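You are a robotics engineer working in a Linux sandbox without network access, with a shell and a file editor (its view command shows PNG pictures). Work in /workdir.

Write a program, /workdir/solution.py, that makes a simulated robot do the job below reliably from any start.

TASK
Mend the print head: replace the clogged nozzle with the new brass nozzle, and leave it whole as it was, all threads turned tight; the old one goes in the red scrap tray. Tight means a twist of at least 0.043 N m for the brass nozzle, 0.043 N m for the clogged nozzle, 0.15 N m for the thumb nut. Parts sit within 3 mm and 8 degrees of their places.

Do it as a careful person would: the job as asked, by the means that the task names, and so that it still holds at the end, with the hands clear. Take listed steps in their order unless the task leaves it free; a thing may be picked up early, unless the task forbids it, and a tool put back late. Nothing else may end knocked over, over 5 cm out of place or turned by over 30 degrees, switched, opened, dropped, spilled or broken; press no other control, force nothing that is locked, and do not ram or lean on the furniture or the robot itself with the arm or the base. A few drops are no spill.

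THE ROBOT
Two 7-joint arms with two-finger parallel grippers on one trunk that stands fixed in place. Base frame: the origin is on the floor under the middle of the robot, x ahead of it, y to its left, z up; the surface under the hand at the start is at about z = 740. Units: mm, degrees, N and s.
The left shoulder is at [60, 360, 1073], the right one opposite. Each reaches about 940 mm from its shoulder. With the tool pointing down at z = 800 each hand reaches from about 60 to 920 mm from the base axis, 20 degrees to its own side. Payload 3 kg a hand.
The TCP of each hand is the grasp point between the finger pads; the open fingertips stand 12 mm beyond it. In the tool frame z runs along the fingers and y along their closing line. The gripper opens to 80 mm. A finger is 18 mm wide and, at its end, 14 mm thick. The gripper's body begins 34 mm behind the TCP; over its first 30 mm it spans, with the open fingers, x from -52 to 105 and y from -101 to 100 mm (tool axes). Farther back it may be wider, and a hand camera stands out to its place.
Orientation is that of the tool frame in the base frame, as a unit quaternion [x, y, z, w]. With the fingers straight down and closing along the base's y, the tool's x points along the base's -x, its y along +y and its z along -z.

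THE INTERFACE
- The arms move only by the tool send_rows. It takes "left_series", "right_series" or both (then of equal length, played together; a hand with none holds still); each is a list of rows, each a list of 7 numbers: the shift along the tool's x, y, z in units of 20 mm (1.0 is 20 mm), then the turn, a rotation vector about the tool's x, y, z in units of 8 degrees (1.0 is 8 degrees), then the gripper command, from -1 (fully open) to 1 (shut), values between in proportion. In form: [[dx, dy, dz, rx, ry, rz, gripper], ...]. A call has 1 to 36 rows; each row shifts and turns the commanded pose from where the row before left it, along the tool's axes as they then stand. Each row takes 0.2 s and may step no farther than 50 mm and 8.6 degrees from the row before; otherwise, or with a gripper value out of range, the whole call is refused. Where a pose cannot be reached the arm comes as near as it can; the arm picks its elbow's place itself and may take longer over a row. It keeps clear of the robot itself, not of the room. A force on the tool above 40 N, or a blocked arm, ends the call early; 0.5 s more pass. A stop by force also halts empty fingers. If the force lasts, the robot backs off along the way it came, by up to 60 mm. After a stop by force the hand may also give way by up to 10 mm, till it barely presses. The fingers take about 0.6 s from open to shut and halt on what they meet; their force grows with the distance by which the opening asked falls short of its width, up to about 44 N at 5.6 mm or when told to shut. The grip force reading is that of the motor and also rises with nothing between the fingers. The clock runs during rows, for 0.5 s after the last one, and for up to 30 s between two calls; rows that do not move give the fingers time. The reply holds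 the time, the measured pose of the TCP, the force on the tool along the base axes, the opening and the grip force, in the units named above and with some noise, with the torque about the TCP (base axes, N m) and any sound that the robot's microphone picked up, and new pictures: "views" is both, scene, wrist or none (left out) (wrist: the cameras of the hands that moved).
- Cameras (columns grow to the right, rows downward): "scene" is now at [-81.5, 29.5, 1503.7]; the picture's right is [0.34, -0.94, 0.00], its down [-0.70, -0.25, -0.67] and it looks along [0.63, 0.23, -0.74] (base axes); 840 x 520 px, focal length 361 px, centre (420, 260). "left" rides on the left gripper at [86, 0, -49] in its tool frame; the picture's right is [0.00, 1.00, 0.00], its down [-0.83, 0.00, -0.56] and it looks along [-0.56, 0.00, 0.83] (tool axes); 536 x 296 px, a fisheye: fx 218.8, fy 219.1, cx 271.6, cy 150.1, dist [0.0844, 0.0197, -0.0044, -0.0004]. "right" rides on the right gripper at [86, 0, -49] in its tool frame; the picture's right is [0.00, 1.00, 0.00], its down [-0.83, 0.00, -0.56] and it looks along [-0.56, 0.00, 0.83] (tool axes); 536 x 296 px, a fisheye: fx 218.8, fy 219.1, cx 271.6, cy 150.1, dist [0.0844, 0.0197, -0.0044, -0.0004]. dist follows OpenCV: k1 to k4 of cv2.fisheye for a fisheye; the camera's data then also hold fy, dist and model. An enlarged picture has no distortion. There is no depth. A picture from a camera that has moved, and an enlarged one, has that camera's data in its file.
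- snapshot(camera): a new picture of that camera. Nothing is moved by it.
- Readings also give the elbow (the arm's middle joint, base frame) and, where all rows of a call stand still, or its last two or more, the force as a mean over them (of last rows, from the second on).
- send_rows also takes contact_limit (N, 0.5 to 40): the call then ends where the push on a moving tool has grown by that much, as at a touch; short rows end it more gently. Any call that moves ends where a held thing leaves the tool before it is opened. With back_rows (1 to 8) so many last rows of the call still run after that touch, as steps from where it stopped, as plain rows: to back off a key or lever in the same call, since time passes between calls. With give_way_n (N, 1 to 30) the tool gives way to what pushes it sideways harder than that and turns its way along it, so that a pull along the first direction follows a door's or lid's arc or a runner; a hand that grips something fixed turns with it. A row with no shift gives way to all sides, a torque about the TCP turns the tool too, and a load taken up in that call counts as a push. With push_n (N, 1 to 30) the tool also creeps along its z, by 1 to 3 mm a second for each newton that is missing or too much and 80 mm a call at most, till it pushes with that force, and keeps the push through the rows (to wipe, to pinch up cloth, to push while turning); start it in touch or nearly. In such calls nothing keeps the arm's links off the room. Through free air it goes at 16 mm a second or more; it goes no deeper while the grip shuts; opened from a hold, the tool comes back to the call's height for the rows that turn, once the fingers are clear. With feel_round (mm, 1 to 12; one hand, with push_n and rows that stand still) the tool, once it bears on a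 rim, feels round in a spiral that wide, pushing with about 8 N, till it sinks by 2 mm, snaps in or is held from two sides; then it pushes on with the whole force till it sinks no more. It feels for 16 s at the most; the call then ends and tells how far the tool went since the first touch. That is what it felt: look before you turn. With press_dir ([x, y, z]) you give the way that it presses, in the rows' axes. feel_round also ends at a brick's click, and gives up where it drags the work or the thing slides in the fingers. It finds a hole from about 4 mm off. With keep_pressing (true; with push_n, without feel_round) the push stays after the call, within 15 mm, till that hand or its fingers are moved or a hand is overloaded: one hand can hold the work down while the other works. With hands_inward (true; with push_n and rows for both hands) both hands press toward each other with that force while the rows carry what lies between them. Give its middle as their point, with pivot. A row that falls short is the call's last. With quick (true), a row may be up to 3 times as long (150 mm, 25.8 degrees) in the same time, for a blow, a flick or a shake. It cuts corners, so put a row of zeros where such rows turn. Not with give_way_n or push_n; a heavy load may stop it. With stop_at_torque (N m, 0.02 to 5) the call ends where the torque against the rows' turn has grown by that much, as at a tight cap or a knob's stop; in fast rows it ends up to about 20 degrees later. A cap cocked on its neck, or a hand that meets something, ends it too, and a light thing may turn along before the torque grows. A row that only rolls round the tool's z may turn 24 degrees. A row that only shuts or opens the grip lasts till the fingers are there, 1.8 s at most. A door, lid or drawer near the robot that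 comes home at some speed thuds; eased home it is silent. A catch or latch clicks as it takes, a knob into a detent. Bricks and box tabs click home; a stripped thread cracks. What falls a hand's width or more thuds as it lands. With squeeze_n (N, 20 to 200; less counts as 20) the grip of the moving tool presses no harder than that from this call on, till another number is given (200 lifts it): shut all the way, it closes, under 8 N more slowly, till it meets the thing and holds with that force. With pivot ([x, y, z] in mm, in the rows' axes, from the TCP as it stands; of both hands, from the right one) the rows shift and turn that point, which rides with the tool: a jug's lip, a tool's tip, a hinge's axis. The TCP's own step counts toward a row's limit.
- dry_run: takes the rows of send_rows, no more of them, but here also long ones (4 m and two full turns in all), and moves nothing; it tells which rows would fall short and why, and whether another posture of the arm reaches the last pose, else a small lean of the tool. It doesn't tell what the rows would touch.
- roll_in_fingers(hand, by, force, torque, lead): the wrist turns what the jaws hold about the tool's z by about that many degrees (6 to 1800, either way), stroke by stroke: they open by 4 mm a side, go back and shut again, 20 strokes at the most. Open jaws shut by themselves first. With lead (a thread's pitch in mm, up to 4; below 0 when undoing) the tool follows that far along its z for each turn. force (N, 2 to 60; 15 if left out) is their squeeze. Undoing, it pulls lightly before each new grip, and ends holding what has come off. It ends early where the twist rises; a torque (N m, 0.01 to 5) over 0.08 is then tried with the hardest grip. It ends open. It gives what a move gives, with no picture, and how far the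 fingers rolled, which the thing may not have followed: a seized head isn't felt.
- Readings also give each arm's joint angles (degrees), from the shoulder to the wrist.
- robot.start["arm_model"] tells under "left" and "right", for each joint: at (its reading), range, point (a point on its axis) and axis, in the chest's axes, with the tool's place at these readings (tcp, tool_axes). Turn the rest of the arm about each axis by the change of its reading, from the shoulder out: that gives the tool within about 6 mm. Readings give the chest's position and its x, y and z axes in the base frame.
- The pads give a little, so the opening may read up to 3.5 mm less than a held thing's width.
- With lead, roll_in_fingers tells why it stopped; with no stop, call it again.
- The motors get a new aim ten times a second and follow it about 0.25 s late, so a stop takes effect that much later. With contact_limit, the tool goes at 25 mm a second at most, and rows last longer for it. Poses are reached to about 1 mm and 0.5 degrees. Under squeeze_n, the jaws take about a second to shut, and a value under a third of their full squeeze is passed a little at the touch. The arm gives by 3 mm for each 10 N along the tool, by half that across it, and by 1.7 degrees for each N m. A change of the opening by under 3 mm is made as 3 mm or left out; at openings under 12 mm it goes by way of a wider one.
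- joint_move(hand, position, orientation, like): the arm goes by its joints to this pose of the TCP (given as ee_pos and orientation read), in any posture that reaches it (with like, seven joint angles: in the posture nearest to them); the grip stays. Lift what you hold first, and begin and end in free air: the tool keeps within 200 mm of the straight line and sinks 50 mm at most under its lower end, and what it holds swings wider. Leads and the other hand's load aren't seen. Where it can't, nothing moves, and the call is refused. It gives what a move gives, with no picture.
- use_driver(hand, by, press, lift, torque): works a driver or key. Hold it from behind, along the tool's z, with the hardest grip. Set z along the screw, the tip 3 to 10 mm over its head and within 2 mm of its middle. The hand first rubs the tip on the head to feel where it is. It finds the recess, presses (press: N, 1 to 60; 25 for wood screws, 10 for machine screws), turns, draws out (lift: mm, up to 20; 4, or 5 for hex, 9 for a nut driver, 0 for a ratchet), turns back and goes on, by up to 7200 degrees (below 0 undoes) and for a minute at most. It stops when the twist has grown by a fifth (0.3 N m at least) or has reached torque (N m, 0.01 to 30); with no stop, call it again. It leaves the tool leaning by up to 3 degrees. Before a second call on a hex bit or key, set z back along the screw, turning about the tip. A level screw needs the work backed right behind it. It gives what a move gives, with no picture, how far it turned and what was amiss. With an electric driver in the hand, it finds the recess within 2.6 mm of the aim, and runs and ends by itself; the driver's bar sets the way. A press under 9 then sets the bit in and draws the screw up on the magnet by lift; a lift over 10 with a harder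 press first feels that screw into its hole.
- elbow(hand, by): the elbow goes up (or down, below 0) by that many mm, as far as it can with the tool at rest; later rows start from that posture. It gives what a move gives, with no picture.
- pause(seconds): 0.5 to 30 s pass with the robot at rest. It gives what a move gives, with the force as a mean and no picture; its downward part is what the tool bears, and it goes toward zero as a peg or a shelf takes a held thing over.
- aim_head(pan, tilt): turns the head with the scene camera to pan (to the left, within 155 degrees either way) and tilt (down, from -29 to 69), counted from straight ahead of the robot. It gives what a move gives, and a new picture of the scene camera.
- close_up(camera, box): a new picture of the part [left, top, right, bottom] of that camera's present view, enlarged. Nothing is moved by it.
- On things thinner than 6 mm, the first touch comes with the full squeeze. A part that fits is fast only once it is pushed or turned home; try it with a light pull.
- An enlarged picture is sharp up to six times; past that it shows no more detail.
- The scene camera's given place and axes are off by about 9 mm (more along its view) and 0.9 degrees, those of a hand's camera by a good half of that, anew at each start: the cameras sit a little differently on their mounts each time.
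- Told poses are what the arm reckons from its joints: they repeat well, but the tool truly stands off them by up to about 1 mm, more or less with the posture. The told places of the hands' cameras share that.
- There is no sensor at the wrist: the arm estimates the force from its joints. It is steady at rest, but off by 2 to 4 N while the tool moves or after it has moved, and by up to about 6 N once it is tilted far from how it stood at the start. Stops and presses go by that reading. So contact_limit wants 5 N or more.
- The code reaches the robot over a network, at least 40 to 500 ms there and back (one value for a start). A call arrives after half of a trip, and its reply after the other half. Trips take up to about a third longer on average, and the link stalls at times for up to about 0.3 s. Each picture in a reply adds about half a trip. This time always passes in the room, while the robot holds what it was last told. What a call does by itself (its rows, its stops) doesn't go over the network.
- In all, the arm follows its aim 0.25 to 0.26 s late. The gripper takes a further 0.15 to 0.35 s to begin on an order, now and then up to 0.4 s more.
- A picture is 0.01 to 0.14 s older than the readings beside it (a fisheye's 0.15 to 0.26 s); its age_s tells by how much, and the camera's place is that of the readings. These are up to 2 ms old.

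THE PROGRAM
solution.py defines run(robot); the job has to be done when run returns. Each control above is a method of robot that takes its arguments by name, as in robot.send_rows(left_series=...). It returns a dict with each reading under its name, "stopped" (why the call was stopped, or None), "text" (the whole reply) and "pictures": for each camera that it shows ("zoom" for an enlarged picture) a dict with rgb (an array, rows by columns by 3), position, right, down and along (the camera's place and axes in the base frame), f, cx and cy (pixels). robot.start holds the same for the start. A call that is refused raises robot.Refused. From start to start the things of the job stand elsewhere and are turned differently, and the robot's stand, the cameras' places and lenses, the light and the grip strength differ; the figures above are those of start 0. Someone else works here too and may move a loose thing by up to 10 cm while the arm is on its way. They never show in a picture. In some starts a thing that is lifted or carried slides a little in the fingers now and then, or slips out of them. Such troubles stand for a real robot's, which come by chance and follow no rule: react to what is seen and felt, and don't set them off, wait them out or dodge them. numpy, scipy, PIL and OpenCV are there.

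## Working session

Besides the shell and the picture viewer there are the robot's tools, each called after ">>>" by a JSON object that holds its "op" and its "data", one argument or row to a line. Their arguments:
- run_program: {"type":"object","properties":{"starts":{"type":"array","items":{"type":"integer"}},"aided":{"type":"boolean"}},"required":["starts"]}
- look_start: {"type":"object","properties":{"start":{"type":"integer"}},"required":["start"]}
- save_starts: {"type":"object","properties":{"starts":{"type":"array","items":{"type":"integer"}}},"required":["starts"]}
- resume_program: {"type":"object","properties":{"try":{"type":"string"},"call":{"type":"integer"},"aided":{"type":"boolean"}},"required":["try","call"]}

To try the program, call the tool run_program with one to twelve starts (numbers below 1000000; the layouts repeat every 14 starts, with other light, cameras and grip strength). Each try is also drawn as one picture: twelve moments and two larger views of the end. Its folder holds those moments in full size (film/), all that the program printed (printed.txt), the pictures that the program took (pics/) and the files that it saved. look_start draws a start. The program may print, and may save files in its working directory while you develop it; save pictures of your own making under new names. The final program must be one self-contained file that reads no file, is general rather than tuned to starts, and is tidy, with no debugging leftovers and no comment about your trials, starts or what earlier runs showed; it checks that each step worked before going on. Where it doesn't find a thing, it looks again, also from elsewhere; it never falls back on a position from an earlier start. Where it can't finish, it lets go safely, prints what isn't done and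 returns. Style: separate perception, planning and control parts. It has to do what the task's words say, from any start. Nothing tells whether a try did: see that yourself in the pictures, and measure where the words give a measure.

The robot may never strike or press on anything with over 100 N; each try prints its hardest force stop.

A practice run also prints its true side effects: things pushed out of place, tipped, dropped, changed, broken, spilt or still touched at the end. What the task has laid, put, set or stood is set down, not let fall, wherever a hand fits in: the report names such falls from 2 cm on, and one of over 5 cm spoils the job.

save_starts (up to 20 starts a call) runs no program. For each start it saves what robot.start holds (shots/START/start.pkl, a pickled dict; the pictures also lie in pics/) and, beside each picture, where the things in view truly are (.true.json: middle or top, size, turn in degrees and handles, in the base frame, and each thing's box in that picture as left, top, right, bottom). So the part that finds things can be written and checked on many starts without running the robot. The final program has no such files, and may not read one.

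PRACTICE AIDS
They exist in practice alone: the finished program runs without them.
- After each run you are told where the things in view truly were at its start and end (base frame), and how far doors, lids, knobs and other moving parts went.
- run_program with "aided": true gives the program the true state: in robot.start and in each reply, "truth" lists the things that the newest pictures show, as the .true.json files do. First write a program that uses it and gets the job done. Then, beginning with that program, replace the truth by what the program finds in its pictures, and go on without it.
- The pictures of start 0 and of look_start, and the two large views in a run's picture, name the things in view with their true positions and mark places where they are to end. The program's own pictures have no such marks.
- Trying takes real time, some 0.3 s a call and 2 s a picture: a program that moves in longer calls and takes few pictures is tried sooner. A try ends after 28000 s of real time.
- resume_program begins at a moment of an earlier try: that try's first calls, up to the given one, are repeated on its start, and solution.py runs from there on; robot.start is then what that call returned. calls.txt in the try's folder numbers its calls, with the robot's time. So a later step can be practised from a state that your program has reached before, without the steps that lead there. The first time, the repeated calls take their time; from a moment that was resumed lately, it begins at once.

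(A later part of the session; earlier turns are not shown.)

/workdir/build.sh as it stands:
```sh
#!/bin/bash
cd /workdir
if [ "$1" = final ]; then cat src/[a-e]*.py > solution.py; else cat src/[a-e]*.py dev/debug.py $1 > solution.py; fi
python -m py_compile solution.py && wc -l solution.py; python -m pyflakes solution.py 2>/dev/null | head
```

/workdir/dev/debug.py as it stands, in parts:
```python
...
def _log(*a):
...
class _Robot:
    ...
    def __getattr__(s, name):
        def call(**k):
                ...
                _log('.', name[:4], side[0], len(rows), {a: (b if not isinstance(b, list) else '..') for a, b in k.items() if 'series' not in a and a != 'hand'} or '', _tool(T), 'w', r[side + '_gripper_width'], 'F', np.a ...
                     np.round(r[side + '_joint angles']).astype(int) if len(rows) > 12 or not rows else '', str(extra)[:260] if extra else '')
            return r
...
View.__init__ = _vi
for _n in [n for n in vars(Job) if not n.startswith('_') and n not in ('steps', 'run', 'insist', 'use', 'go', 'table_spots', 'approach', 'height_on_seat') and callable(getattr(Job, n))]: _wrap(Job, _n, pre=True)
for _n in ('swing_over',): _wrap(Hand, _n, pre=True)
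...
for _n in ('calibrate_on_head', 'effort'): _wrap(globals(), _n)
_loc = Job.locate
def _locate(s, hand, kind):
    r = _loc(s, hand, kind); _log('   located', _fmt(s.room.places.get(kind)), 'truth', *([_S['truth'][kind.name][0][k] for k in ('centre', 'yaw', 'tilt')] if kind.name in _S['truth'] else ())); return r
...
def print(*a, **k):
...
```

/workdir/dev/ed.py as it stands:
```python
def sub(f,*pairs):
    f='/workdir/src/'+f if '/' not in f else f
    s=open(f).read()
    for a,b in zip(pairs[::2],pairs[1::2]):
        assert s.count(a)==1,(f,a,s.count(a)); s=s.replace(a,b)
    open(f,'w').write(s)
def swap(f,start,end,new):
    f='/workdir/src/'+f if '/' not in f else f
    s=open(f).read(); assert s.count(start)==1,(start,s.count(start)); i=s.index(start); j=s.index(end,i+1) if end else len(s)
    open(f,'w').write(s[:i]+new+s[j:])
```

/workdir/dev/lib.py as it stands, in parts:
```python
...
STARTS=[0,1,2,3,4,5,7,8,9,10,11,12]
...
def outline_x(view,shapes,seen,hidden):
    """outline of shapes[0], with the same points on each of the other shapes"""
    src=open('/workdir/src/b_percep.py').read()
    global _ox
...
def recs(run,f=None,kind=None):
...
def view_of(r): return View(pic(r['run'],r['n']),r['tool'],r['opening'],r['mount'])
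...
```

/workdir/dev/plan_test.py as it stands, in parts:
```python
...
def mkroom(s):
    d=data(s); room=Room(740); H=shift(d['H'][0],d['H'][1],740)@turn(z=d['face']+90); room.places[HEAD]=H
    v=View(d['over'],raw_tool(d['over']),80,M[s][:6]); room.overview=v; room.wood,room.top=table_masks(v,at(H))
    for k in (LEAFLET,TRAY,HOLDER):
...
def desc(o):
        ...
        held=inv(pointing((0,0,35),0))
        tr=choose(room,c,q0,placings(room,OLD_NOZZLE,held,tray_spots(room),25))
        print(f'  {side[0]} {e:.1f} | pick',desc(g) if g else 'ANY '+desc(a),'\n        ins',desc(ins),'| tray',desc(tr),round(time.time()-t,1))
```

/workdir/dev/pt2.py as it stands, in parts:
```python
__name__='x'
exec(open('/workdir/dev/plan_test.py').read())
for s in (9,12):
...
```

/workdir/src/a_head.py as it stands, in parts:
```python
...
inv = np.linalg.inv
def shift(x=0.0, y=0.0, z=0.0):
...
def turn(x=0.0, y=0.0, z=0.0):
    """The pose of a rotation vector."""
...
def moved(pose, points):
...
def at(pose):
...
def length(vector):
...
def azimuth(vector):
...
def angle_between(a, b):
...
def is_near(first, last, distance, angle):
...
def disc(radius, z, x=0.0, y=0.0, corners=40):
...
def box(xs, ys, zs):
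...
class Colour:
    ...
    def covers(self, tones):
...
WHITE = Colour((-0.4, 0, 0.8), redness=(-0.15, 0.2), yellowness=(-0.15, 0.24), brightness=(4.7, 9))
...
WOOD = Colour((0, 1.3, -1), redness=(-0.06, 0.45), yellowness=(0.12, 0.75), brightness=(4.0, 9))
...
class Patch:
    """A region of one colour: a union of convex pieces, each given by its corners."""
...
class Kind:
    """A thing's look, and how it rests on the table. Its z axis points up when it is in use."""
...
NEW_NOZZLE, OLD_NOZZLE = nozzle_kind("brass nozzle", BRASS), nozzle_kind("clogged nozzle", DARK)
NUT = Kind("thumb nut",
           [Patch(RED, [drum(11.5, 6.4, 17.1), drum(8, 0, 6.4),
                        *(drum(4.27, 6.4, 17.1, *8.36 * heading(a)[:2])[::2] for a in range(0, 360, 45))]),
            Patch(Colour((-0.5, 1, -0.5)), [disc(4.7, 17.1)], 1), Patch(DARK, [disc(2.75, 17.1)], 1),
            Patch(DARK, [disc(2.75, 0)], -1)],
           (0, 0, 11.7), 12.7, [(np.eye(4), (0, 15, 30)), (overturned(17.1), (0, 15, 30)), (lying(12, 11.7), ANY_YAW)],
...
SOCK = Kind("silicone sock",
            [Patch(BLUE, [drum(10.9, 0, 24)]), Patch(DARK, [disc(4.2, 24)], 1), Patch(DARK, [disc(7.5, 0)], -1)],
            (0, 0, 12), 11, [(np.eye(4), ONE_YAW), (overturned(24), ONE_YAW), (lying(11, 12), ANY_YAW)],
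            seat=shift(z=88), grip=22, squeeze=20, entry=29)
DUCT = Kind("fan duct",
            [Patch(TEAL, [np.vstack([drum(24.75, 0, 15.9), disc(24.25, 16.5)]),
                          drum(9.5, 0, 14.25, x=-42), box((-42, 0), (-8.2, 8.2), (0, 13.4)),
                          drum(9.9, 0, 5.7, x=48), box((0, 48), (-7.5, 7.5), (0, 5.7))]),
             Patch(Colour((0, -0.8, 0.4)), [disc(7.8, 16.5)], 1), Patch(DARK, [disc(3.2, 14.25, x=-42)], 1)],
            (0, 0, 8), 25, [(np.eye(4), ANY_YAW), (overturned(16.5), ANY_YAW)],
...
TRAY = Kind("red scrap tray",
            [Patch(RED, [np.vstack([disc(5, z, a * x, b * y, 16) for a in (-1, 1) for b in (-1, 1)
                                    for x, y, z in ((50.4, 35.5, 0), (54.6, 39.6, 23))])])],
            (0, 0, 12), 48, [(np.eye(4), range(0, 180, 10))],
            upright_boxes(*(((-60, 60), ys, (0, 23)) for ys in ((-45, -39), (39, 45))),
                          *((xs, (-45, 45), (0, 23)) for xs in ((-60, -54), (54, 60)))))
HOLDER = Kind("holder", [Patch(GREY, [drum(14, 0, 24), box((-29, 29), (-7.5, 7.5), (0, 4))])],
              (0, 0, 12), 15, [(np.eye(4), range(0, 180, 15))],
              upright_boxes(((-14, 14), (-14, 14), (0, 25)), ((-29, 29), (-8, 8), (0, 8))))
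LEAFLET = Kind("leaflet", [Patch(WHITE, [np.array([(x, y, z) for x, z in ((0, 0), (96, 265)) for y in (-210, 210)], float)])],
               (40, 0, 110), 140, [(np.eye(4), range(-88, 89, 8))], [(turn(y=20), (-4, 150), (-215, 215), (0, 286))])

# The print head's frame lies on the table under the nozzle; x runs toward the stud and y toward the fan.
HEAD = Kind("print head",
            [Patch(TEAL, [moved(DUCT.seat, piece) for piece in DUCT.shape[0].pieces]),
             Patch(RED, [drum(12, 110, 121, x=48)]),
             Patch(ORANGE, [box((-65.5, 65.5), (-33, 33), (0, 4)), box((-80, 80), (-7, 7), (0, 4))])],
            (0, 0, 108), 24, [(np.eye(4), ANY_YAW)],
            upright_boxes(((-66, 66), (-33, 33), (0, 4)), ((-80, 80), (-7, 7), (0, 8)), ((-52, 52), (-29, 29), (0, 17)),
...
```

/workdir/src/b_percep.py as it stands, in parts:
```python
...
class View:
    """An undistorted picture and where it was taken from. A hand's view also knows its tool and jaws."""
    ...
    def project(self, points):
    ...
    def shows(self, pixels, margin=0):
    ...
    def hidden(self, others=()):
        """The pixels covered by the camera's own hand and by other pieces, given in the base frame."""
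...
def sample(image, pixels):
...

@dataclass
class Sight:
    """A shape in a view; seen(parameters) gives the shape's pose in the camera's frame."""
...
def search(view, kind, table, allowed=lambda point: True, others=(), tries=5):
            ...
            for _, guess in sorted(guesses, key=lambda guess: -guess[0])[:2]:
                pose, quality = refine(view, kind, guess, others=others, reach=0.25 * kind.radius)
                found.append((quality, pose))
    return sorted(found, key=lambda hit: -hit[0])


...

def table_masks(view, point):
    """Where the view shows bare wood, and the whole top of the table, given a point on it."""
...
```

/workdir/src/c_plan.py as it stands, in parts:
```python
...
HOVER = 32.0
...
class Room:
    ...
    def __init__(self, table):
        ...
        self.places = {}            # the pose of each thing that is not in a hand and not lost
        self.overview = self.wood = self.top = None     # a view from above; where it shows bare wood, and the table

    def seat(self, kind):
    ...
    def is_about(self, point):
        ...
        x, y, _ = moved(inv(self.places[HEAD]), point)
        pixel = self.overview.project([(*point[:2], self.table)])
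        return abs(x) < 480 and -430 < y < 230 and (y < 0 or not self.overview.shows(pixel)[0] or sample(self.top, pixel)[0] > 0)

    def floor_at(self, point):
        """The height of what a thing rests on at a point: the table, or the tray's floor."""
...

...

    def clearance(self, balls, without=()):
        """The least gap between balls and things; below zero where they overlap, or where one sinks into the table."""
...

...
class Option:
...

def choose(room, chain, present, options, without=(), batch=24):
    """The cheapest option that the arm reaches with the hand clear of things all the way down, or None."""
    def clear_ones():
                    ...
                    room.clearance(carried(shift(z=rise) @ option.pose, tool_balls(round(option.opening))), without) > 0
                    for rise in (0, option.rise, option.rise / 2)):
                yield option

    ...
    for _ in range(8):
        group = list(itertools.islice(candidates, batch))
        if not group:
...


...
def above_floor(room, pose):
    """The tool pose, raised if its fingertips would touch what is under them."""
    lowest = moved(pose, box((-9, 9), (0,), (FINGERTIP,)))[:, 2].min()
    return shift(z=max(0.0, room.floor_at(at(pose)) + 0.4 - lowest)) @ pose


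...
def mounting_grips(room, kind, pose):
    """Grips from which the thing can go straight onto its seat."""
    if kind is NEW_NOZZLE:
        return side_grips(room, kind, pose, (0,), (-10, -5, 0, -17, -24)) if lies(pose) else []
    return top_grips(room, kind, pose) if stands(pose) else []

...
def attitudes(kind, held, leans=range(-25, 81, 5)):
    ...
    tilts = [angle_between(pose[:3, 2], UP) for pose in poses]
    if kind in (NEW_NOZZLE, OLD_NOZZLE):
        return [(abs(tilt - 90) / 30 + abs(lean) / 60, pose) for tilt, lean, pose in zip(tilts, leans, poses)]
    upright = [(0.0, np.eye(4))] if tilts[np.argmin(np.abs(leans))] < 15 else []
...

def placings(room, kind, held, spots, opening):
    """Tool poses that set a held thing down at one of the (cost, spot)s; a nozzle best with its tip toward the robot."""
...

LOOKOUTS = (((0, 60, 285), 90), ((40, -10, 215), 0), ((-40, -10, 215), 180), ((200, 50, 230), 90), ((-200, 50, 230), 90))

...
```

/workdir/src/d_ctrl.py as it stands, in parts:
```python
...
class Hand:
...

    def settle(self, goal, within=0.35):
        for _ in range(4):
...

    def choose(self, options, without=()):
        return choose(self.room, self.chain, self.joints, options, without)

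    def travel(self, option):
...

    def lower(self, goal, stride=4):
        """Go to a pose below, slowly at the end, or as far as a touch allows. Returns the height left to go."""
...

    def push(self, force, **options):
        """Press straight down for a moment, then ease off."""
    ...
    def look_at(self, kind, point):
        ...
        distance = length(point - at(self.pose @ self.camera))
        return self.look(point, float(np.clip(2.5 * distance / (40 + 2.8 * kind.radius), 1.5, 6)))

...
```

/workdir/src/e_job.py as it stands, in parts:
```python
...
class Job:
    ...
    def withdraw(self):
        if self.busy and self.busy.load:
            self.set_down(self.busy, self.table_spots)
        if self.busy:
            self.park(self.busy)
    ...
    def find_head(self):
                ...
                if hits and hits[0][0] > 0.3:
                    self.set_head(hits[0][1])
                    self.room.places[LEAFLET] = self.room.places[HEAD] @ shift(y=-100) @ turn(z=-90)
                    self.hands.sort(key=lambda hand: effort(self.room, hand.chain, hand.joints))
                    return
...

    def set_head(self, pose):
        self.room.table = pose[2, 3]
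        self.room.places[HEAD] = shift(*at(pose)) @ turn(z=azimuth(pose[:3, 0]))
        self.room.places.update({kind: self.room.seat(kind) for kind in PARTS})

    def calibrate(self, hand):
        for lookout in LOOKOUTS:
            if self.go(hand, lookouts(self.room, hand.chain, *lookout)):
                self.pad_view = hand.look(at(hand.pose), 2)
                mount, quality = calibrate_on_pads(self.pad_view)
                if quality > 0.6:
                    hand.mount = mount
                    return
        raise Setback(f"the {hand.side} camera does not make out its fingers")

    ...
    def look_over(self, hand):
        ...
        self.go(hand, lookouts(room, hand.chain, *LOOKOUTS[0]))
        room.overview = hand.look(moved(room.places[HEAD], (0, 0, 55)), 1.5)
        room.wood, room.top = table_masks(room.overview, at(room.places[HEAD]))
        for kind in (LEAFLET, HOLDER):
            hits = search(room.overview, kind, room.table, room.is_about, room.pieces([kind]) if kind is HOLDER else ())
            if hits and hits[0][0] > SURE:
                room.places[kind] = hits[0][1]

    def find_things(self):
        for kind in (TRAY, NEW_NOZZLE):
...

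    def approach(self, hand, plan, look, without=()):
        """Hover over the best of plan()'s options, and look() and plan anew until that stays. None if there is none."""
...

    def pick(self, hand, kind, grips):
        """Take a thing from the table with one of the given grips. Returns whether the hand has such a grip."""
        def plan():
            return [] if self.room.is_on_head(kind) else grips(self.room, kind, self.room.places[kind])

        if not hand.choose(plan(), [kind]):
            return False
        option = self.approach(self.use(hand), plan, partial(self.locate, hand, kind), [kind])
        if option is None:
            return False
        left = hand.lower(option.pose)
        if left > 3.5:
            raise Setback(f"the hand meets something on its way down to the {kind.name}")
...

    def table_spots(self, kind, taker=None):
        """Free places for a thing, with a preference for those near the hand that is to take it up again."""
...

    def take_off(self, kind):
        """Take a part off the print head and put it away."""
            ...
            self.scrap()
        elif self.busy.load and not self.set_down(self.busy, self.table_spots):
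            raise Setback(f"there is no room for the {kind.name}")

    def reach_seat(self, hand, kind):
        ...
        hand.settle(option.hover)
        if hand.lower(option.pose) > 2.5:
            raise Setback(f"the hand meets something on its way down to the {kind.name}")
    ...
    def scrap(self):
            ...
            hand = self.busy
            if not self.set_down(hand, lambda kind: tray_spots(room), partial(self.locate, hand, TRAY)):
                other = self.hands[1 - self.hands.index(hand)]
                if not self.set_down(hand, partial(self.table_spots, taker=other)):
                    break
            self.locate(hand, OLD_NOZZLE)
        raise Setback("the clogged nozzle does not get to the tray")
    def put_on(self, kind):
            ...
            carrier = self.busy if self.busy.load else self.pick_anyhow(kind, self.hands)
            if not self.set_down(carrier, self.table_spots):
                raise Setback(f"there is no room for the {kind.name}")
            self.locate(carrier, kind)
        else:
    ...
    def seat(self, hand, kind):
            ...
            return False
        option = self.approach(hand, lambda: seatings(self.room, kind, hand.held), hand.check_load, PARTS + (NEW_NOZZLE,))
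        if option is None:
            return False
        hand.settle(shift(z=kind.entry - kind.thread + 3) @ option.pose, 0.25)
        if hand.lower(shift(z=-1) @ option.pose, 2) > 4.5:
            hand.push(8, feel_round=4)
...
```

```bash
cd /workdir && cat > /tmp/p.py <<'E'
exec(open('/workdir/dev/ed.py').read())
swap('a_head.py','LEAFLET = Kind(','\n\n# The print head','''LEAFLET = Kind("leaflet", [Patch(WHITE, [np.array([(x, y, z) for x, z in ((0, 0), (137, 264)) for y in (-210, 210)], float)])],
               (68, 0, 132), 140, [(np.eye(4), range(-88, 89, 8))], [(turn(y=27), (-5, 150), (-218, 218), (0, 302))])''')
E
python /tmp/p.py; cat > dev/v4.py <<'E'
exec(open('/workdir/dev/lib.py').read())
import time
ims=[]
def load(f):
    p=json.load(open(f[:-4]+'.json')); p={k:np.array(v) if isinstance(v,list) else v for k,v in p.items()}; p['rgb']=cv2.imread(f)[...,::-1].copy(); return p
for run in ['014_start8','015_start0','015_start4','015_start5','015_start12']:
    f=sorted(glob.glob(f'runs/{run}/pics/*_scene.png'))[-1]
    v=View(load(f)); hs=recs(run,'search','head'); H0=hs[0]['res'][0][1]; H1=hs[-1]['res'][0][1]
    t=time.time(); hits=search(v,LEAFLET,740,lambda q: length(q-at(H0))<520,tries=3)
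    L=recs(run,'search','leaflet')[0]; hv=view_of(L); hh=search(hv,LEAFLET,740,lambda q: length(q-at(H0))<520)
    print(run,[(round(q,2),at(H1@inv(H0)@P).round(),round(azimuth((H1@inv(H0)@P)[:3,0]))) for q,P in hits[:1]],'hand',[(round(float(q),2),at(P).round(),round(azimuth(P[:3,0]))) for q,P in hh[:1]],round(time.time()-t,1))
    P=hits[0][1] if hits else inv(H1@inv(H0))@hh[0][1]
    px=v.project(moved(P,[(5,y,10) for y in range(-200,200,10)]+[(125,y,240) for y in range(-200,200,10)])); T=sample(v.tones,px); print('   tones',np.median(T[:,1]),np.median(T[:,0]-T[:,1]),np.median(T[:,1]-T[:,2]))
    if hits:
        P,q=refine(hv,LEAFLET,H1@inv(H0)@hits[0][1],(20,20,.3,.2,.2,4),reach=25); print('   refined',round(q,2),at(P).round(),round(azimuth(P[:3,0])))
E
python dev/v4.py
```

```text
014_start8 [(np.float64(0.69), array([891., 129., 739.]), -8)] hand [(0.97, array([891., 129., 740.]), -9)] 0.1
   tones 5.219454 0.091005325 0.0860405
   refined 0.97 [892. 129. 739.] -9
015_start0 [(np.float64(0.54), array([784., 103., 740.]), 1)] hand [(0.73, array([780., 107., 740.]), 1)] 0.1
   tones 5.5394773 0.014226198 0.053674698
   refined 0.74 [780. 107. 740.] 1
015_start4 [(np.float64(0.51), array([992.,  32., 739.]), -4)] hand [(0.9, array([985.,  37., 740.]), -4)] 0.1
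   tones 5.4086823 0.04905057 0.09237003
   refined 0.88 [986.  38. 739.] -4
015_start5 [(np.float64(0.93), array([931., -47., 740.]), 16)] hand [(0.82, array([931., -52., 740.]), 16)] 0.1
   tones 5.5313272 0.014200211 0.059810877
   refined 0.84 [931. -52. 740.] 16
015_start12 [(np.float64(1.0), array([963.,  55., 739.]), -7)] hand [(0.94, array([967.,  47., 740.]), -6)] 0.1
   tones 5.4459515 0.099452734 0.11314845
   refined 0.96 [968.  46. 739.] -6
```

```bash
cd /workdir && cat > /tmp/p.py <<'E'
exec(open('/workdir/dev/ed.py').read())
# ---- perception
swap('b_percep.py','def table_masks(view, point):',None,'''class TableMap:
    """The table from above, drawn from one view: how far its top goes, and where it is bare."""
    CELL, HALF = 4, 130     # mm, and cells to each side

    def __init__(self, view, frame):
        self.frame = frame
        ring = np.round(view.project(moved(frame, disc(110, 0, corners=120))))
        warmth, woody = view.tones @ np.float32(WOOD.cue), WOOD.covers(view.tones) & (view.hidden() == 0)
        usual = np.median(sample(warmth, ring)[sample(woody.astype(np.uint8), ring) > 0])
        wood = cv2.morphologyEx((woody & (warmth > usual - 0.22)).astype(np.uint8), cv2.MORPH_CLOSE, np.ones((5, 5)))
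        labels = cv2.connectedComponents(cv2.morphologyEx(wood, cv2.MORPH_OPEN, np.ones((7, 7))))[1]
        near = sample(labels.astype(np.float32), ring).astype(int)
        stretch = np.argwhere(labels == np.bincount(near[near > 0], minlength=1).argmax())[:, ::-1]
        top = cv2.fillConvexPoly(np.zeros_like(wood), cv2.convexHull(stretch.astype(np.int32)), 1)
        x, y = np.meshgrid(*[self.CELL * np.arange(-self.HALF, self.HALF + 1)] * 2)
        pixels = view.project(moved(frame, np.dstack([x, y, 0 * x])))
        self.top = (sample(top, pixels) | ~view.shows(pixels) | (y < 0)).astype(np.uint8)
        self.bare = self.CELL * cv2.distanceTransform(sample(wood & top, pixels) * view.shows(pixels), cv2.DIST_L2, 3)

    def read(self, layer, points):
        return sample(layer, np.atleast_2d(moved(inv(self.frame), points))[:, :2] / self.CELL + self.HALF)
''')
sub('b_percep.py','''                pose, quality = refine(view, kind, guess, others=others, reach=0.25 * kind.radius)
''','''                pose, quality = refine(view, kind, guess, others=others, reach=0.25 * kind.radius)
                if 0.05 < quality < 0.6:
                    pose, quality = refine(view, kind, pose, others=others, reach=0.2 * kind.radius)
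''')
# ---- planning
sub('c_plan.py','        self.overview = self.wood = self.top = None     # a view from above; where it shows bare wood, and the table\n','        self.map = None\n')
swap('c_plan.py','        pixel = self.overview.project([(*point[:2], self.table)])','    def floor_at','''        return abs(x) < 480 and -430 < y < 230 and self.map.read(self.map.top, point)[0] > 0

''')
swap('c_plan.py','    def clearance(self, balls','@dataclass\nclass Option','''    def gaps(self, balls, without=()):
        """The gap between each ball and the nearest thing."""
        gaps = np.full(len(balls), np.inf)
        for pose, spans in self.solids(without):
            outside = np.abs(moved(inv(pose), balls[:, :3]) - spans.mean(axis=1)) - np.ptp(spans, axis=1) / 2
            gaps = np.minimum(gaps, np.linalg.norm(np.maximum(outside, 0), axis=1) - balls[:, 3])
        return gaps

    def clearance(self, balls, without=()):
        """The least gap between balls and things; below zero where they overlap, or where one sinks into the table."""
        return min(self.gaps(balls, without).min(), -1 if self.is_sunk(balls) else np.inf)

    def is_sunk(self, balls):
        return np.min(balls[:, 2] - balls[:, 3]) < self.table - 3

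    def space(self, points):
        """How far the bare table reaches round the spot under each point."""
        balls = np.c_[points[:, :2], np.tile((self.table + 3, 0), (len(points), 1))]
        return np.minimum(self.gaps(balls), self.map.read(self.map.bare, points))


''')
sub('c_plan.py','def choose(room, chain, present, options, without=(), batch=24):\n    """The cheapest option that the arm reaches with the hand clear of things all the way down, or None."""',
 'def choose(room, chain, present, options, without=(), suits=lambda option: True):\n    """The cheapest option that suits and that the arm reaches with the hand clear of things all the way down, or None."""',
 '''                    for rise in (0, option.rise, option.rise / 2)):
''','''                    for rise in (0, option.rise, option.rise / 2)) and suits(option):
''','itertools.islice(candidates, batch)','itertools.islice(candidates, 24)',
 'room.floor_at(at(pose)) + 0.4 - lowest','room.floor_at(at(pose)) + 1.6 - lowest',
 '"""The tool pose, raised if its fingertips would touch what is under them."""','"""The tool pose, raised if need be so that its fingertips stay clear of what is under them."""')
swap('c_plan.py','def placings(','LOOKOUTS =','''def placings(room, kind, held, spots):
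    """Tool poses that set a held thing down at one of the (cost, spot)s; a nozzle best with its tip toward the robot."""
    options, head = [], room.places[HEAD]
    for (extra, attitude), yaw in itertools.product(attitudes(kind, held), range(0, 360, 30)):
        target = resting(room, kind, turn(z=yaw) @ attitude, at(head))
        tool = target @ inv(held)
        if room.is_sunk(carried(tool, HAND_BALLS)):
            continue
        extra += angle_between((target[:3, 2] if kind is NEW_NOZZLE else tool[:3, 0]), head[:3, 1]) / 150
        for cost, spot in spots:
            step = shift(*np.r_[spot[:2], room.floor_at(spot)] - at(head))
            options.append(Option(cost + extra, above_floor(room, step @ tool), 2 * kind.radius + 12, target=step @ target))
    return options


def tray_placings(room, kind, held):
    spots = [(np.hypot(x, y) / 25, moved(room.places[TRAY], (x, y, 0))) for x in (-24, 0, 24) for y in (-12, 0, 12)]
    return placings(room, kind, held, spots)


def table_placings(room, kind, held, shoulder):
    """Placings on bare table, best in front of the print head and within easy reach of the given shoulder."""
    grid = box(range(-340, 341, 20), range(-160, 221, 20), (0,))
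    points = moved(room.places[HEAD], grid)
    space = room.space(points)
    costs = (np.hypot(grid[:, 0], grid[:, 1] - 60) / 100 + np.maximum(0, 70 - space) / 20 + (grid[:, 1] < 0)
             + np.maximum(0, np.linalg.norm((points - shoulder)[:, :2], axis=1) - 620) / 40)
    spots = [(costs[k], points[k]) for k in np.argsort(costs) if space[k] > 40 and not room.is_in_tray(points[k])][:50]
    options = placings(room, kind, held, spots)
    if kind is DUCT and options:
        space = room.space(np.vstack([moved(option.target, kind.corners[::5]) for option in options]))
        options = list(itertools.compress(options, space.reshape(len(options), -1).min(axis=1) > 14))
    return options


''')
# ---- control
sub('d_ctrl.py','''    def choose(self, options, without=()):
        return choose(self.room, self.chain, self.joints, options, without)
''','''    def choose(self, options, without=(), **wishes):
        return choose(self.room, self.chain, self.joints, options, without, **wishes)
''','np.clip(2.5 * distance / (40 + 2.8 * kind.radius), 1.5, 6)','np.clip(2.5 * distance / (90 + 1.9 * kind.radius), 1.5, 6)')
swap('d_ctrl.py','    def settle(','    def choose(','''    def settle(self, goal, within=0.7):
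        """Get exactly to a pose nearby. The joints overshoot small steps, so these are made short."""
        for _ in range(4):
            if is_near(self.pose, goal, within, 0.3):
                return
            self.follow([between(self.pose, goal, 0.65) if is_near(self.pose, goal, 2, 1) else goal], 10)
        if not is_near(self.pose, goal, 2.5, 1.5):
            raise Setback(f"the {self.side} arm has not reached its pose")

''')
swap('d_ctrl.py','    def lower(','    def push(','''    def lower(self, goal, slack, stride=4):
        """Go to a pose below, slowly at the end, or as far as a touch allows. Returns the height left to go.

        The force reading jumps as the arm starts to move, so a touch more than slack above the goal is felt for twice."""
        touched = np.inf
        for _ in range(8):
            left = self.pose[2, 3] - goal[2, 3]
            station, pace = (shift(z=5) @ goal, stride) if left > 6.5 else (goal, 1.2)
            stopped = self.send(self.steps([station], pace), contact_limit=self.TOUCH)["stopped"]
            left = self.pose[2, 3] - goal[2, 3]
            if stopped and (left < slack or left > touched - 1.5) or not stopped and station is goal:
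                break
            touched = left if stopped else np.inf
        return left

''')
# ---- job
sub('e_job.py','''                    self.set_head(hits[0][1])
                    self.room.places[LEAFLET] = self.room.places[HEAD] @ shift(y=-100) @ turn(z=-90)
''','''                    self.set_head(hits[0][1])
                    self.find_leaflet(wide)
''','''    def set_head(self, pose):
        self.room.table = pose[2, 3]
        self.room.places[HEAD] = shift(*at(pose)) @ turn(z=azimuth(pose[:3, 0]))
        self.room.places.update({kind: self.room.seat(kind) for kind in PARTS})
''','''    def set_head(self, pose):
        self.room.table = pose[2, 3]
        self.room.places[HEAD] = shift(*at(pose)) @ turn(z=azimuth(pose[:3, 0]))
        self.room.places.update({kind: self.room.seat(kind) for kind in PARTS})

    def find_leaflet(self, view):
        """Where the leaflet stands. Until it is seen, all the space behind the print head is kept clear of."""
        room, head = self.room, self.room.places[HEAD]
        guess = room.places.setdefault(LEAFLET, head @ shift(y=-100) @ turn(z=-90))
        hits = [refine(view, LEAFLET, guess, reach=25)[::-1], *search(view, LEAFLET, room.table, lambda p: length(p - at(head)) < 550)]
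        quality, pose = max(hits, key=lambda hit: hit[0])
        if quality > SURE:
            room.places[LEAFLET] = pose
''')
swap('e_job.py','        room.overview = hand.look(','    def find_things','''        view = hand.look(moved(room.places[HEAD], (0, 0, 55)), 1.5)
        room.map = TableMap(view, room.places[HEAD])
        self.find_leaflet(view)
        hits = search(view, HOLDER, room.table, room.is_about, room.pieces([HOLDER]))
        if hits and hits[0][0] > SURE:
            room.places[HOLDER] = hits[0][1]

''')
swap('e_job.py','    def approach(','    def pick(','''    def approach(self, hand, plan, look):
        """Hover over the option that plan() gives, and look() and plan anew until that stays. None if there is none."""
        option = plan()
        for _ in range(5):
            if option is None:
                return None
            hand.travel(option)
            look()
            option = plan()
            if option and is_near(hand.pose, option.hover, 6, 8) and (hand.load or abs(option.opening - hand.order) < 3):
                hand.settle(option.hover)
                return option
        raise Setback("the thing keeps changing its place")

''')
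sub('e_job.py','''            return [] if self.room.is_on_head(kind) else grips(self.room, kind, self.room.places[kind])

        if not hand.choose(plan(), [kind]):
            return False
        option = self.approach(self.use(hand), plan, partial(self.locate, hand, kind), [kind])
        if option is None:
            return False
        left = hand.lower(option.pose)
''','''            return None if self.room.is_on_head(kind) else hand.choose(grips(self.room, kind, self.room.places[kind]), [kind])

        option = plan() and self.approach(self.use(hand), plan, partial(self.locate, hand, kind))
        if option is None:
            return False
        left = hand.lower(option.pose, 2)
''')
swap('e_job.py','    def table_spots(','    def take_off(','''    def set_down(self, hand, plan, look=lambda: None):
        """Set the held thing down where plan() says. Returns whether there is such a place."""
        kind = hand.load
        option = self.approach(hand, plan, lambda: (hand.check_load(), look()))
        if option is None:
            return False
        if hand.lower(shift(z=-1.5) @ option.pose, 4) > 14:
            raise Setback(f"something is in the way of the {kind.name}")
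        self.room.places[kind] = hand.pose @ hand.held
        hand.open(min(80, max(option.opening, hand.opening + 10)))
        hand.rise(HOVER)
        return True

    def put_aside(self, hand, taker=None, grips=any_grips):
        """Set the held thing on the table; if a taker is named, best so that it has one of the grips on it there."""
        room, kind = self.room, hand.load

        def suits(option):
            return taker.choose(grips(room, kind, option.target)) is not None

        def plan():
            options = table_placings(room, kind, hand.held, (taker or hand).chain.shoulder)
            return taker and hand.choose(options, suits=suits) or hand.choose(options)

        if not self.set_down(hand, plan):
            raise Setback(f"there is no room for the {kind.name}")

''')
sub('e_job.py','''        elif self.busy.load and not self.set_down(self.busy, self.table_spots):
            raise Setback(f"there is no room for the {kind.name}")
''','''        elif self.busy.load:
            self.put_aside(self.busy)
''','            self.set_down(self.busy, self.table_spots)\n','            self.put_aside(self.busy)\n',
'hand.lower(option.pose) > 2.5','hand.lower(option.pose, 1.5) > 2.5',
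'''            if not self.set_down(hand, lambda kind: tray_spots(room), partial(self.locate, hand, TRAY)):
                other = self.hands[1 - self.hands.index(hand)]
                if not self.set_down(hand, partial(self.table_spots, taker=other)):
                    break
''','''            if not self.set_down(hand, lambda: hand.choose(tray_placings(room, OLD_NOZZLE, hand.held)), partial(self.locate, hand, TRAY)):
                self.put_aside(hand, self.hands[1 - self.hands.index(hand)], mounting_grips)
''','''            if not self.set_down(carrier, self.table_spots):
                raise Setback(f"there is no room for the {kind.name}")
''','''            self.put_aside(carrier, hand, mounting_grips)
''','lambda: seatings(self.room, kind, hand.held), hand.check_load, PARTS + (NEW_NOZZLE,))','lambda: hand.choose(seatings(self.room, kind, hand.held), PARTS + (NEW_NOZZLE,)), hand.check_load)',
'@ option.pose, 0.25)','@ option.pose, 0.4)','hand.lower(shift(z=-1) @ option.pose, 2) > 4.5','hand.lower(shift(z=-1) @ option.pose, 3, 2) > 4.5',
'def put_aside(self, hand, taker=None, grips=any_grips):\n        """Set the held thing on the table; if a taker is named, best so that it has one of the grips on it there."""','def put_aside(self, hand, taker=None):\n        """Set the held thing on the table; if a taker is named, best so that this hand gets a good grip on it there."""',
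'taker.choose(grips(room, kind, option.target))','taker.choose(mounting_grips(room, kind, option.target))',
'self.hands.index(hand)], mounting_grips)','self.hands.index(hand)])','self.put_aside(carrier, hand, mounting_grips)','self.put_aside(carrier, hand)')
sub('c_plan.py','    if kind is NEW_NOZZLE:\n        return side_grips','    if kind in (NEW_NOZZLE, OLD_NOZZLE):\n        return side_grips')
sub('/workdir/dev/debug.py',"'table_spots', ","'find_leaflet', 'set_head', ",
"_loc = Job.locate\n","""def _dump(tag, **k):
    room = _S['job'].room
    pickle.dump(dict(k, table=room.table, places={a.name: b for a, b in room.places.items()}, map=room.map and vars(room.map),
                     hands={h.side: dict(pose=h.pose, joints=h.joints, opening=h.opening, load=getattr(h.load, 'name', None), held=h.held, mount=h.mount) for h in _S['job'].hands}), open(f"dump_{_S['n']}_{tag}.pkl", 'wb'))
_ji = Job.__init__
def _jinit(s, robot): _ji(s, robot); _S['job'] = s; pickle.dump({a: b for a, b in robot.start.items() if a != 'pictures'}, open('start.pkl', 'wb'))
Job.__init__ = _jinit
_route = route
def route(room, chain, *a):
    r = _route(room, chain, *a)
    if r is None: _log('ROUTE NONE'); _dump('route', args=a, side='left' if chain.shoulder[1] > 0 else 'right')
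    return r
_si = Setback.__init__
def _sinit(s, *a): _si(s, *a); _dump('setback')
Setback.__init__ = _sinit
_loc = Job.locate
""","str(extra)[:260] if extra else ''","(str(extra.get('stopped', '')).split('):')[-1][:60] + ' ' + str({a: b for a, b in extra.items() if not a.startswith('stopped')})[:120]) if extra else ''")
sub('/workdir/dev/plan_test.py','room.overview=v; room.wood,room.top=table_masks(v,at(H))','room.map=TableMap(v,H)','placings(room,OLD_NOZZLE,held,tray_spots(room),25)','tray_placings(room,OLD_NOZZLE,held)')
E
python /tmp/p.py && ./build.sh && cat > dev/pt3.py <<'E'
exec(open('/workdir/dev/plan_test.py').read().split("if __name__")[0])
for s in STARTS:
    room,ch=mkroom(s); q0=np.array([3,-54,3,159,3,75,4.]); c=ch['left']; t=time.time(); out=[]
    for k in (NUT,DUCT,SOCK):
        held=inv(pointing((0,0,k.grip),0)); o=choose(room,c,q0,table_placings(room,k,held,c.shoulder))
        if o: room.places[k]=o.target
        out.append(f'{moved(inv(room.places[HEAD]),at(o.target))[:2].round()} c{o.cost:.1f}' if o else 'NONE')
    t1=time.time(); N=room.places[NEW_NOZZLE]; g=choose(room,c,q0,mounting_grips(room,NEW_NOZZLE,N),[NEW_NOZZLE])
    if g: out.append('direct')
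    else:
        for side in ch:
            a=choose(room,ch[side],q0,any_grips(room,NEW_NOZZLE,N),[NEW_NOZZLE])
            if a: break
        out.append(side+' '+desc(a))
        if a:
            del room.places[NEW_NOZZLE]
            o=choose(room,ch[side],a.joints,table_placings(room,NEW_NOZZLE,inv(a.pose)@N,c.shoulder),suits=lambda o: choose(room,c,q0,mounting_grips(room,NEW_NOZZLE,o.target)) is not None)
            out.append('\n     -> '+desc(o)+(f' tip {azimuth(o.target[:3,2]):.0f} then '+desc(choose(room,c,q0,mounting_grips(room,NEW_NOZZLE,o.target))) if o else ''))
    print(s,*out,f'{t1-t:.1f}s {time.time()-t1:.1f}s')
E
python dev/pt3.py
```

```text
1609 solution.pyTraceback (most recent call last):
  File "/workdir/dev/pt3.py", line 5, in <module>
    held=inv(pointing((0,0,k.grip),0)); o=choose(room,c,q0,table_placings(room,k,held,c.shoulder))
                                                           ~~~~~~~~~~~~~~^^^^^^^^^^^^^^^^^^^^^^^^
  File "/workdir/src/c_plan.py", line 343, in table_placings
    space = room.space(np.vstack([moved(option.target, kind.corners[::5]) for option in options]))
  File "/workdir/src/c_plan.py", line 166, in space
    return np.minimum(self.gaps(balls), self.map.read(self.map.bare, points))
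                                        ~~~~~~~~~~~~~^^^^^^^^^^^^^^^^^^^^^^^
  File "/workdir/src/b_percep.py", line 345, in read
    return sample(layer, np.atleast_2d(moved(inv(self.frame), points))[:, :2] / self.CELL + self.HALF)
  File "/workdir/src/b_percep.py", line 77, in sample
    values = cv2.remap(image, grid[..., 0], grid[..., 1], cv2.INTER_LINEAR, borderMode=cv2.BORDER_REPLICATE)
cv2.error: OpenCV(4.12.0) /io/opencv/modules/imgproc/src/imgwarp.cpp:1713: error: (-215:Assertion failed) dst.cols < SHRT_MAX && dst.rows < SHRT_MAX && src.cols < SHRT_MAX && src.rows < SHRT_MAX in function 'remap'
```

```bash
cd /workdir && cat > /tmp/p.py <<'E'
exec(open('/workdir/dev/ed.py').read())
sub('b_percep.py','''        return sample(layer, np.atleast_2d(moved(inv(self.frame), points))[:, :2] / self.CELL + self.HALF)
''','''        cells = np.clip(np.round(moved(inv(self.frame), points) / self.CELL + self.HALF), 0, 2 * self.HALF).astype(int)
        return layer[cells[..., 1], cells[..., 0]]
''')
sub('c_plan.py','self.map.read(self.map.top, point)[0] > 0','self.map.read(self.map.top, point) > 0','kind.corners[::5]','kind.corners[::9]')
E
python /tmp/p.py && ./build.sh && python dev/pt3.py
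```

```text
1610 solution.py
0 [-60. 100.] c1.6 [100.  80.] c2.4 [-140.   80.] c3.3 left c1.3 [579,120,755] side -142 lean -10 w27 q[21,31,3,123,-28,23,87] 
     -> c3.9 [559,100,756] side 30 lean 0 w25 q[18,31,9,123,-10,27,-115] tip -150 then c1.5 [560,100,754] side -150 lean -0 w27 q[27,31,0,123,0,26,58] 0.7s 4.9s
1 [  0. 100.] c1.3 [120.  80.] c1.9 [220.  60.] c2.9 left c1.8 [581,-28,755] side 78 lean 10 w27 q[37,43,2,99,-15,44,-53] 
     -> c2.7 [581,-30,755] side -180 lean 10 w25 q[34,44,2,95,5,49,32] tip 180 then c0.9 [580,-30,754] side -180 lean -5 w27 q[34,40,3,106,-10,30,45] 0.6s 3.0s
2 [-20. 100.] c1.6 [-120.   80.] c2.7 [280.  20.] c3.3 left c3.1 [766,26,754] side -170 lean 0 w31 q[25,67,0,55,0,58,35] 
     -> c3.9 [680,320,754] side -180 lean 0 w25 q[4,38,0,110,0,32,3] tip -170 then c1.1 [680,320,754] side -170 lean -0 w27 q[4,38,-1,110,1,32,13] 0.7s 3.5s
3 [100. 100.] c2.3 [240.  80.] c2.9 [ 20. 100.] c2.7 left c3.5 [692,-147,756] side -175 lean -20 w51 q[42,65,-3,63,-19,40,59] 
     -> c3.3 [636,159,756] side -120 lean 0 w25 q[20,36,-1,113,1,31,79] tip 150 then c1.2 [630,160,754] side 150 lean -0 w27 q[19,36,0,114,0,30,-10] 0.7s 3.0s
4 [120.  80.] c1.7 [200.  60.] c2.6 [ 40. 100.] c2.0 right c0.6 [802,-150,755] side -140 lean -10 w27 q[15,58,1,74,6,39,-29] 
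     -> c3.2 [629,10,756] side -30 lean 0 w25 q[31,45,3,95,-3,40,-115] tip 150 then c0.9 [630,10,754] side 150 lean -5 w27 q[31,42,1,102,-2,30,3] 0.8s 3.4s
5 [120. 120.] c3.5 [220. 120.] c4.8 [-20. 100.] c4.0 direct 0.7s 0.0s
7 [ 20. 100.] c1.6 [120.  80.] c1.8 [-60. 100.] c3.0 left c4.6 [652,-239,756] side 106 lean -20 w31 q[41,73,5,49,8,42,-37] 
     -> c3.8 [601,201,756] side 30 lean -20 w25 q[10,36,4,111,15,49,-148] tip -160 then c1.5 [600,200,754] side -160 lean 0 w27 q[21,31,-4,123,5,26,33] 0.6s 2.5s
8 [  0. 100.] c1.5 [ 80. 100.] c2.7 [-60. 100.] c2.8 direct 0.6s 0.1s
9 [ 60. 100.] c1.9 [120.  80.] c3.5 [-20. 100.] c2.5 right NONE 0.8s 1.6s
10 [ 60. 100.] c2.4 [-100.  120.] c5.7 [  0. 120.] c3.3 left c2.7 [708,26,755] side -135 lean -10 w51 q[30,52,-1,82,-13,43,83] 
     -> c6.0 [726,421,755] side -90 lean 0 w25 q[-2,44,-3,98,4,38,83] tip 180 then c0.9 [720,420,754] side -180 lean -5 w27 q[-5,42,-1,104,2,30,-7] 0.6s 2.8s
11 [-140.   80.] c2.5 [ 20. 100.] c5.7 [160.  20.] c6.0 left c2.5 [525,315,756] side 105 lean 20 w27 q[9,23,0,135,-33,35,-37] 
     -> c2.6 [397,425,756] side -150 lean 20 w25 q[-11,13,-1,152,11,34,7] tip -150 then c5.4 [394,423,756] side -150 lean -24 w27 q[-15,13,0,153,-147,11,-199] 0.6s 2.8s
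12 [ 80. 100.] c3.0 [-60. 100.] c5.7 [140. 120.] c3.4 left c6.4 [819,33,757] side -82 lean 40 w31 q[15,70,6,54,44,46,85] 
     -> c8.9 [647,-210,757] side 0 lean 40 w25 q[48,64,-3,67,-55,32,-89] tip 170 then c1.7 [648,-210,756] side 170 lean -24 w27 q[47,64,-3,65,-21,33,53] 0.7s 2.4s
```

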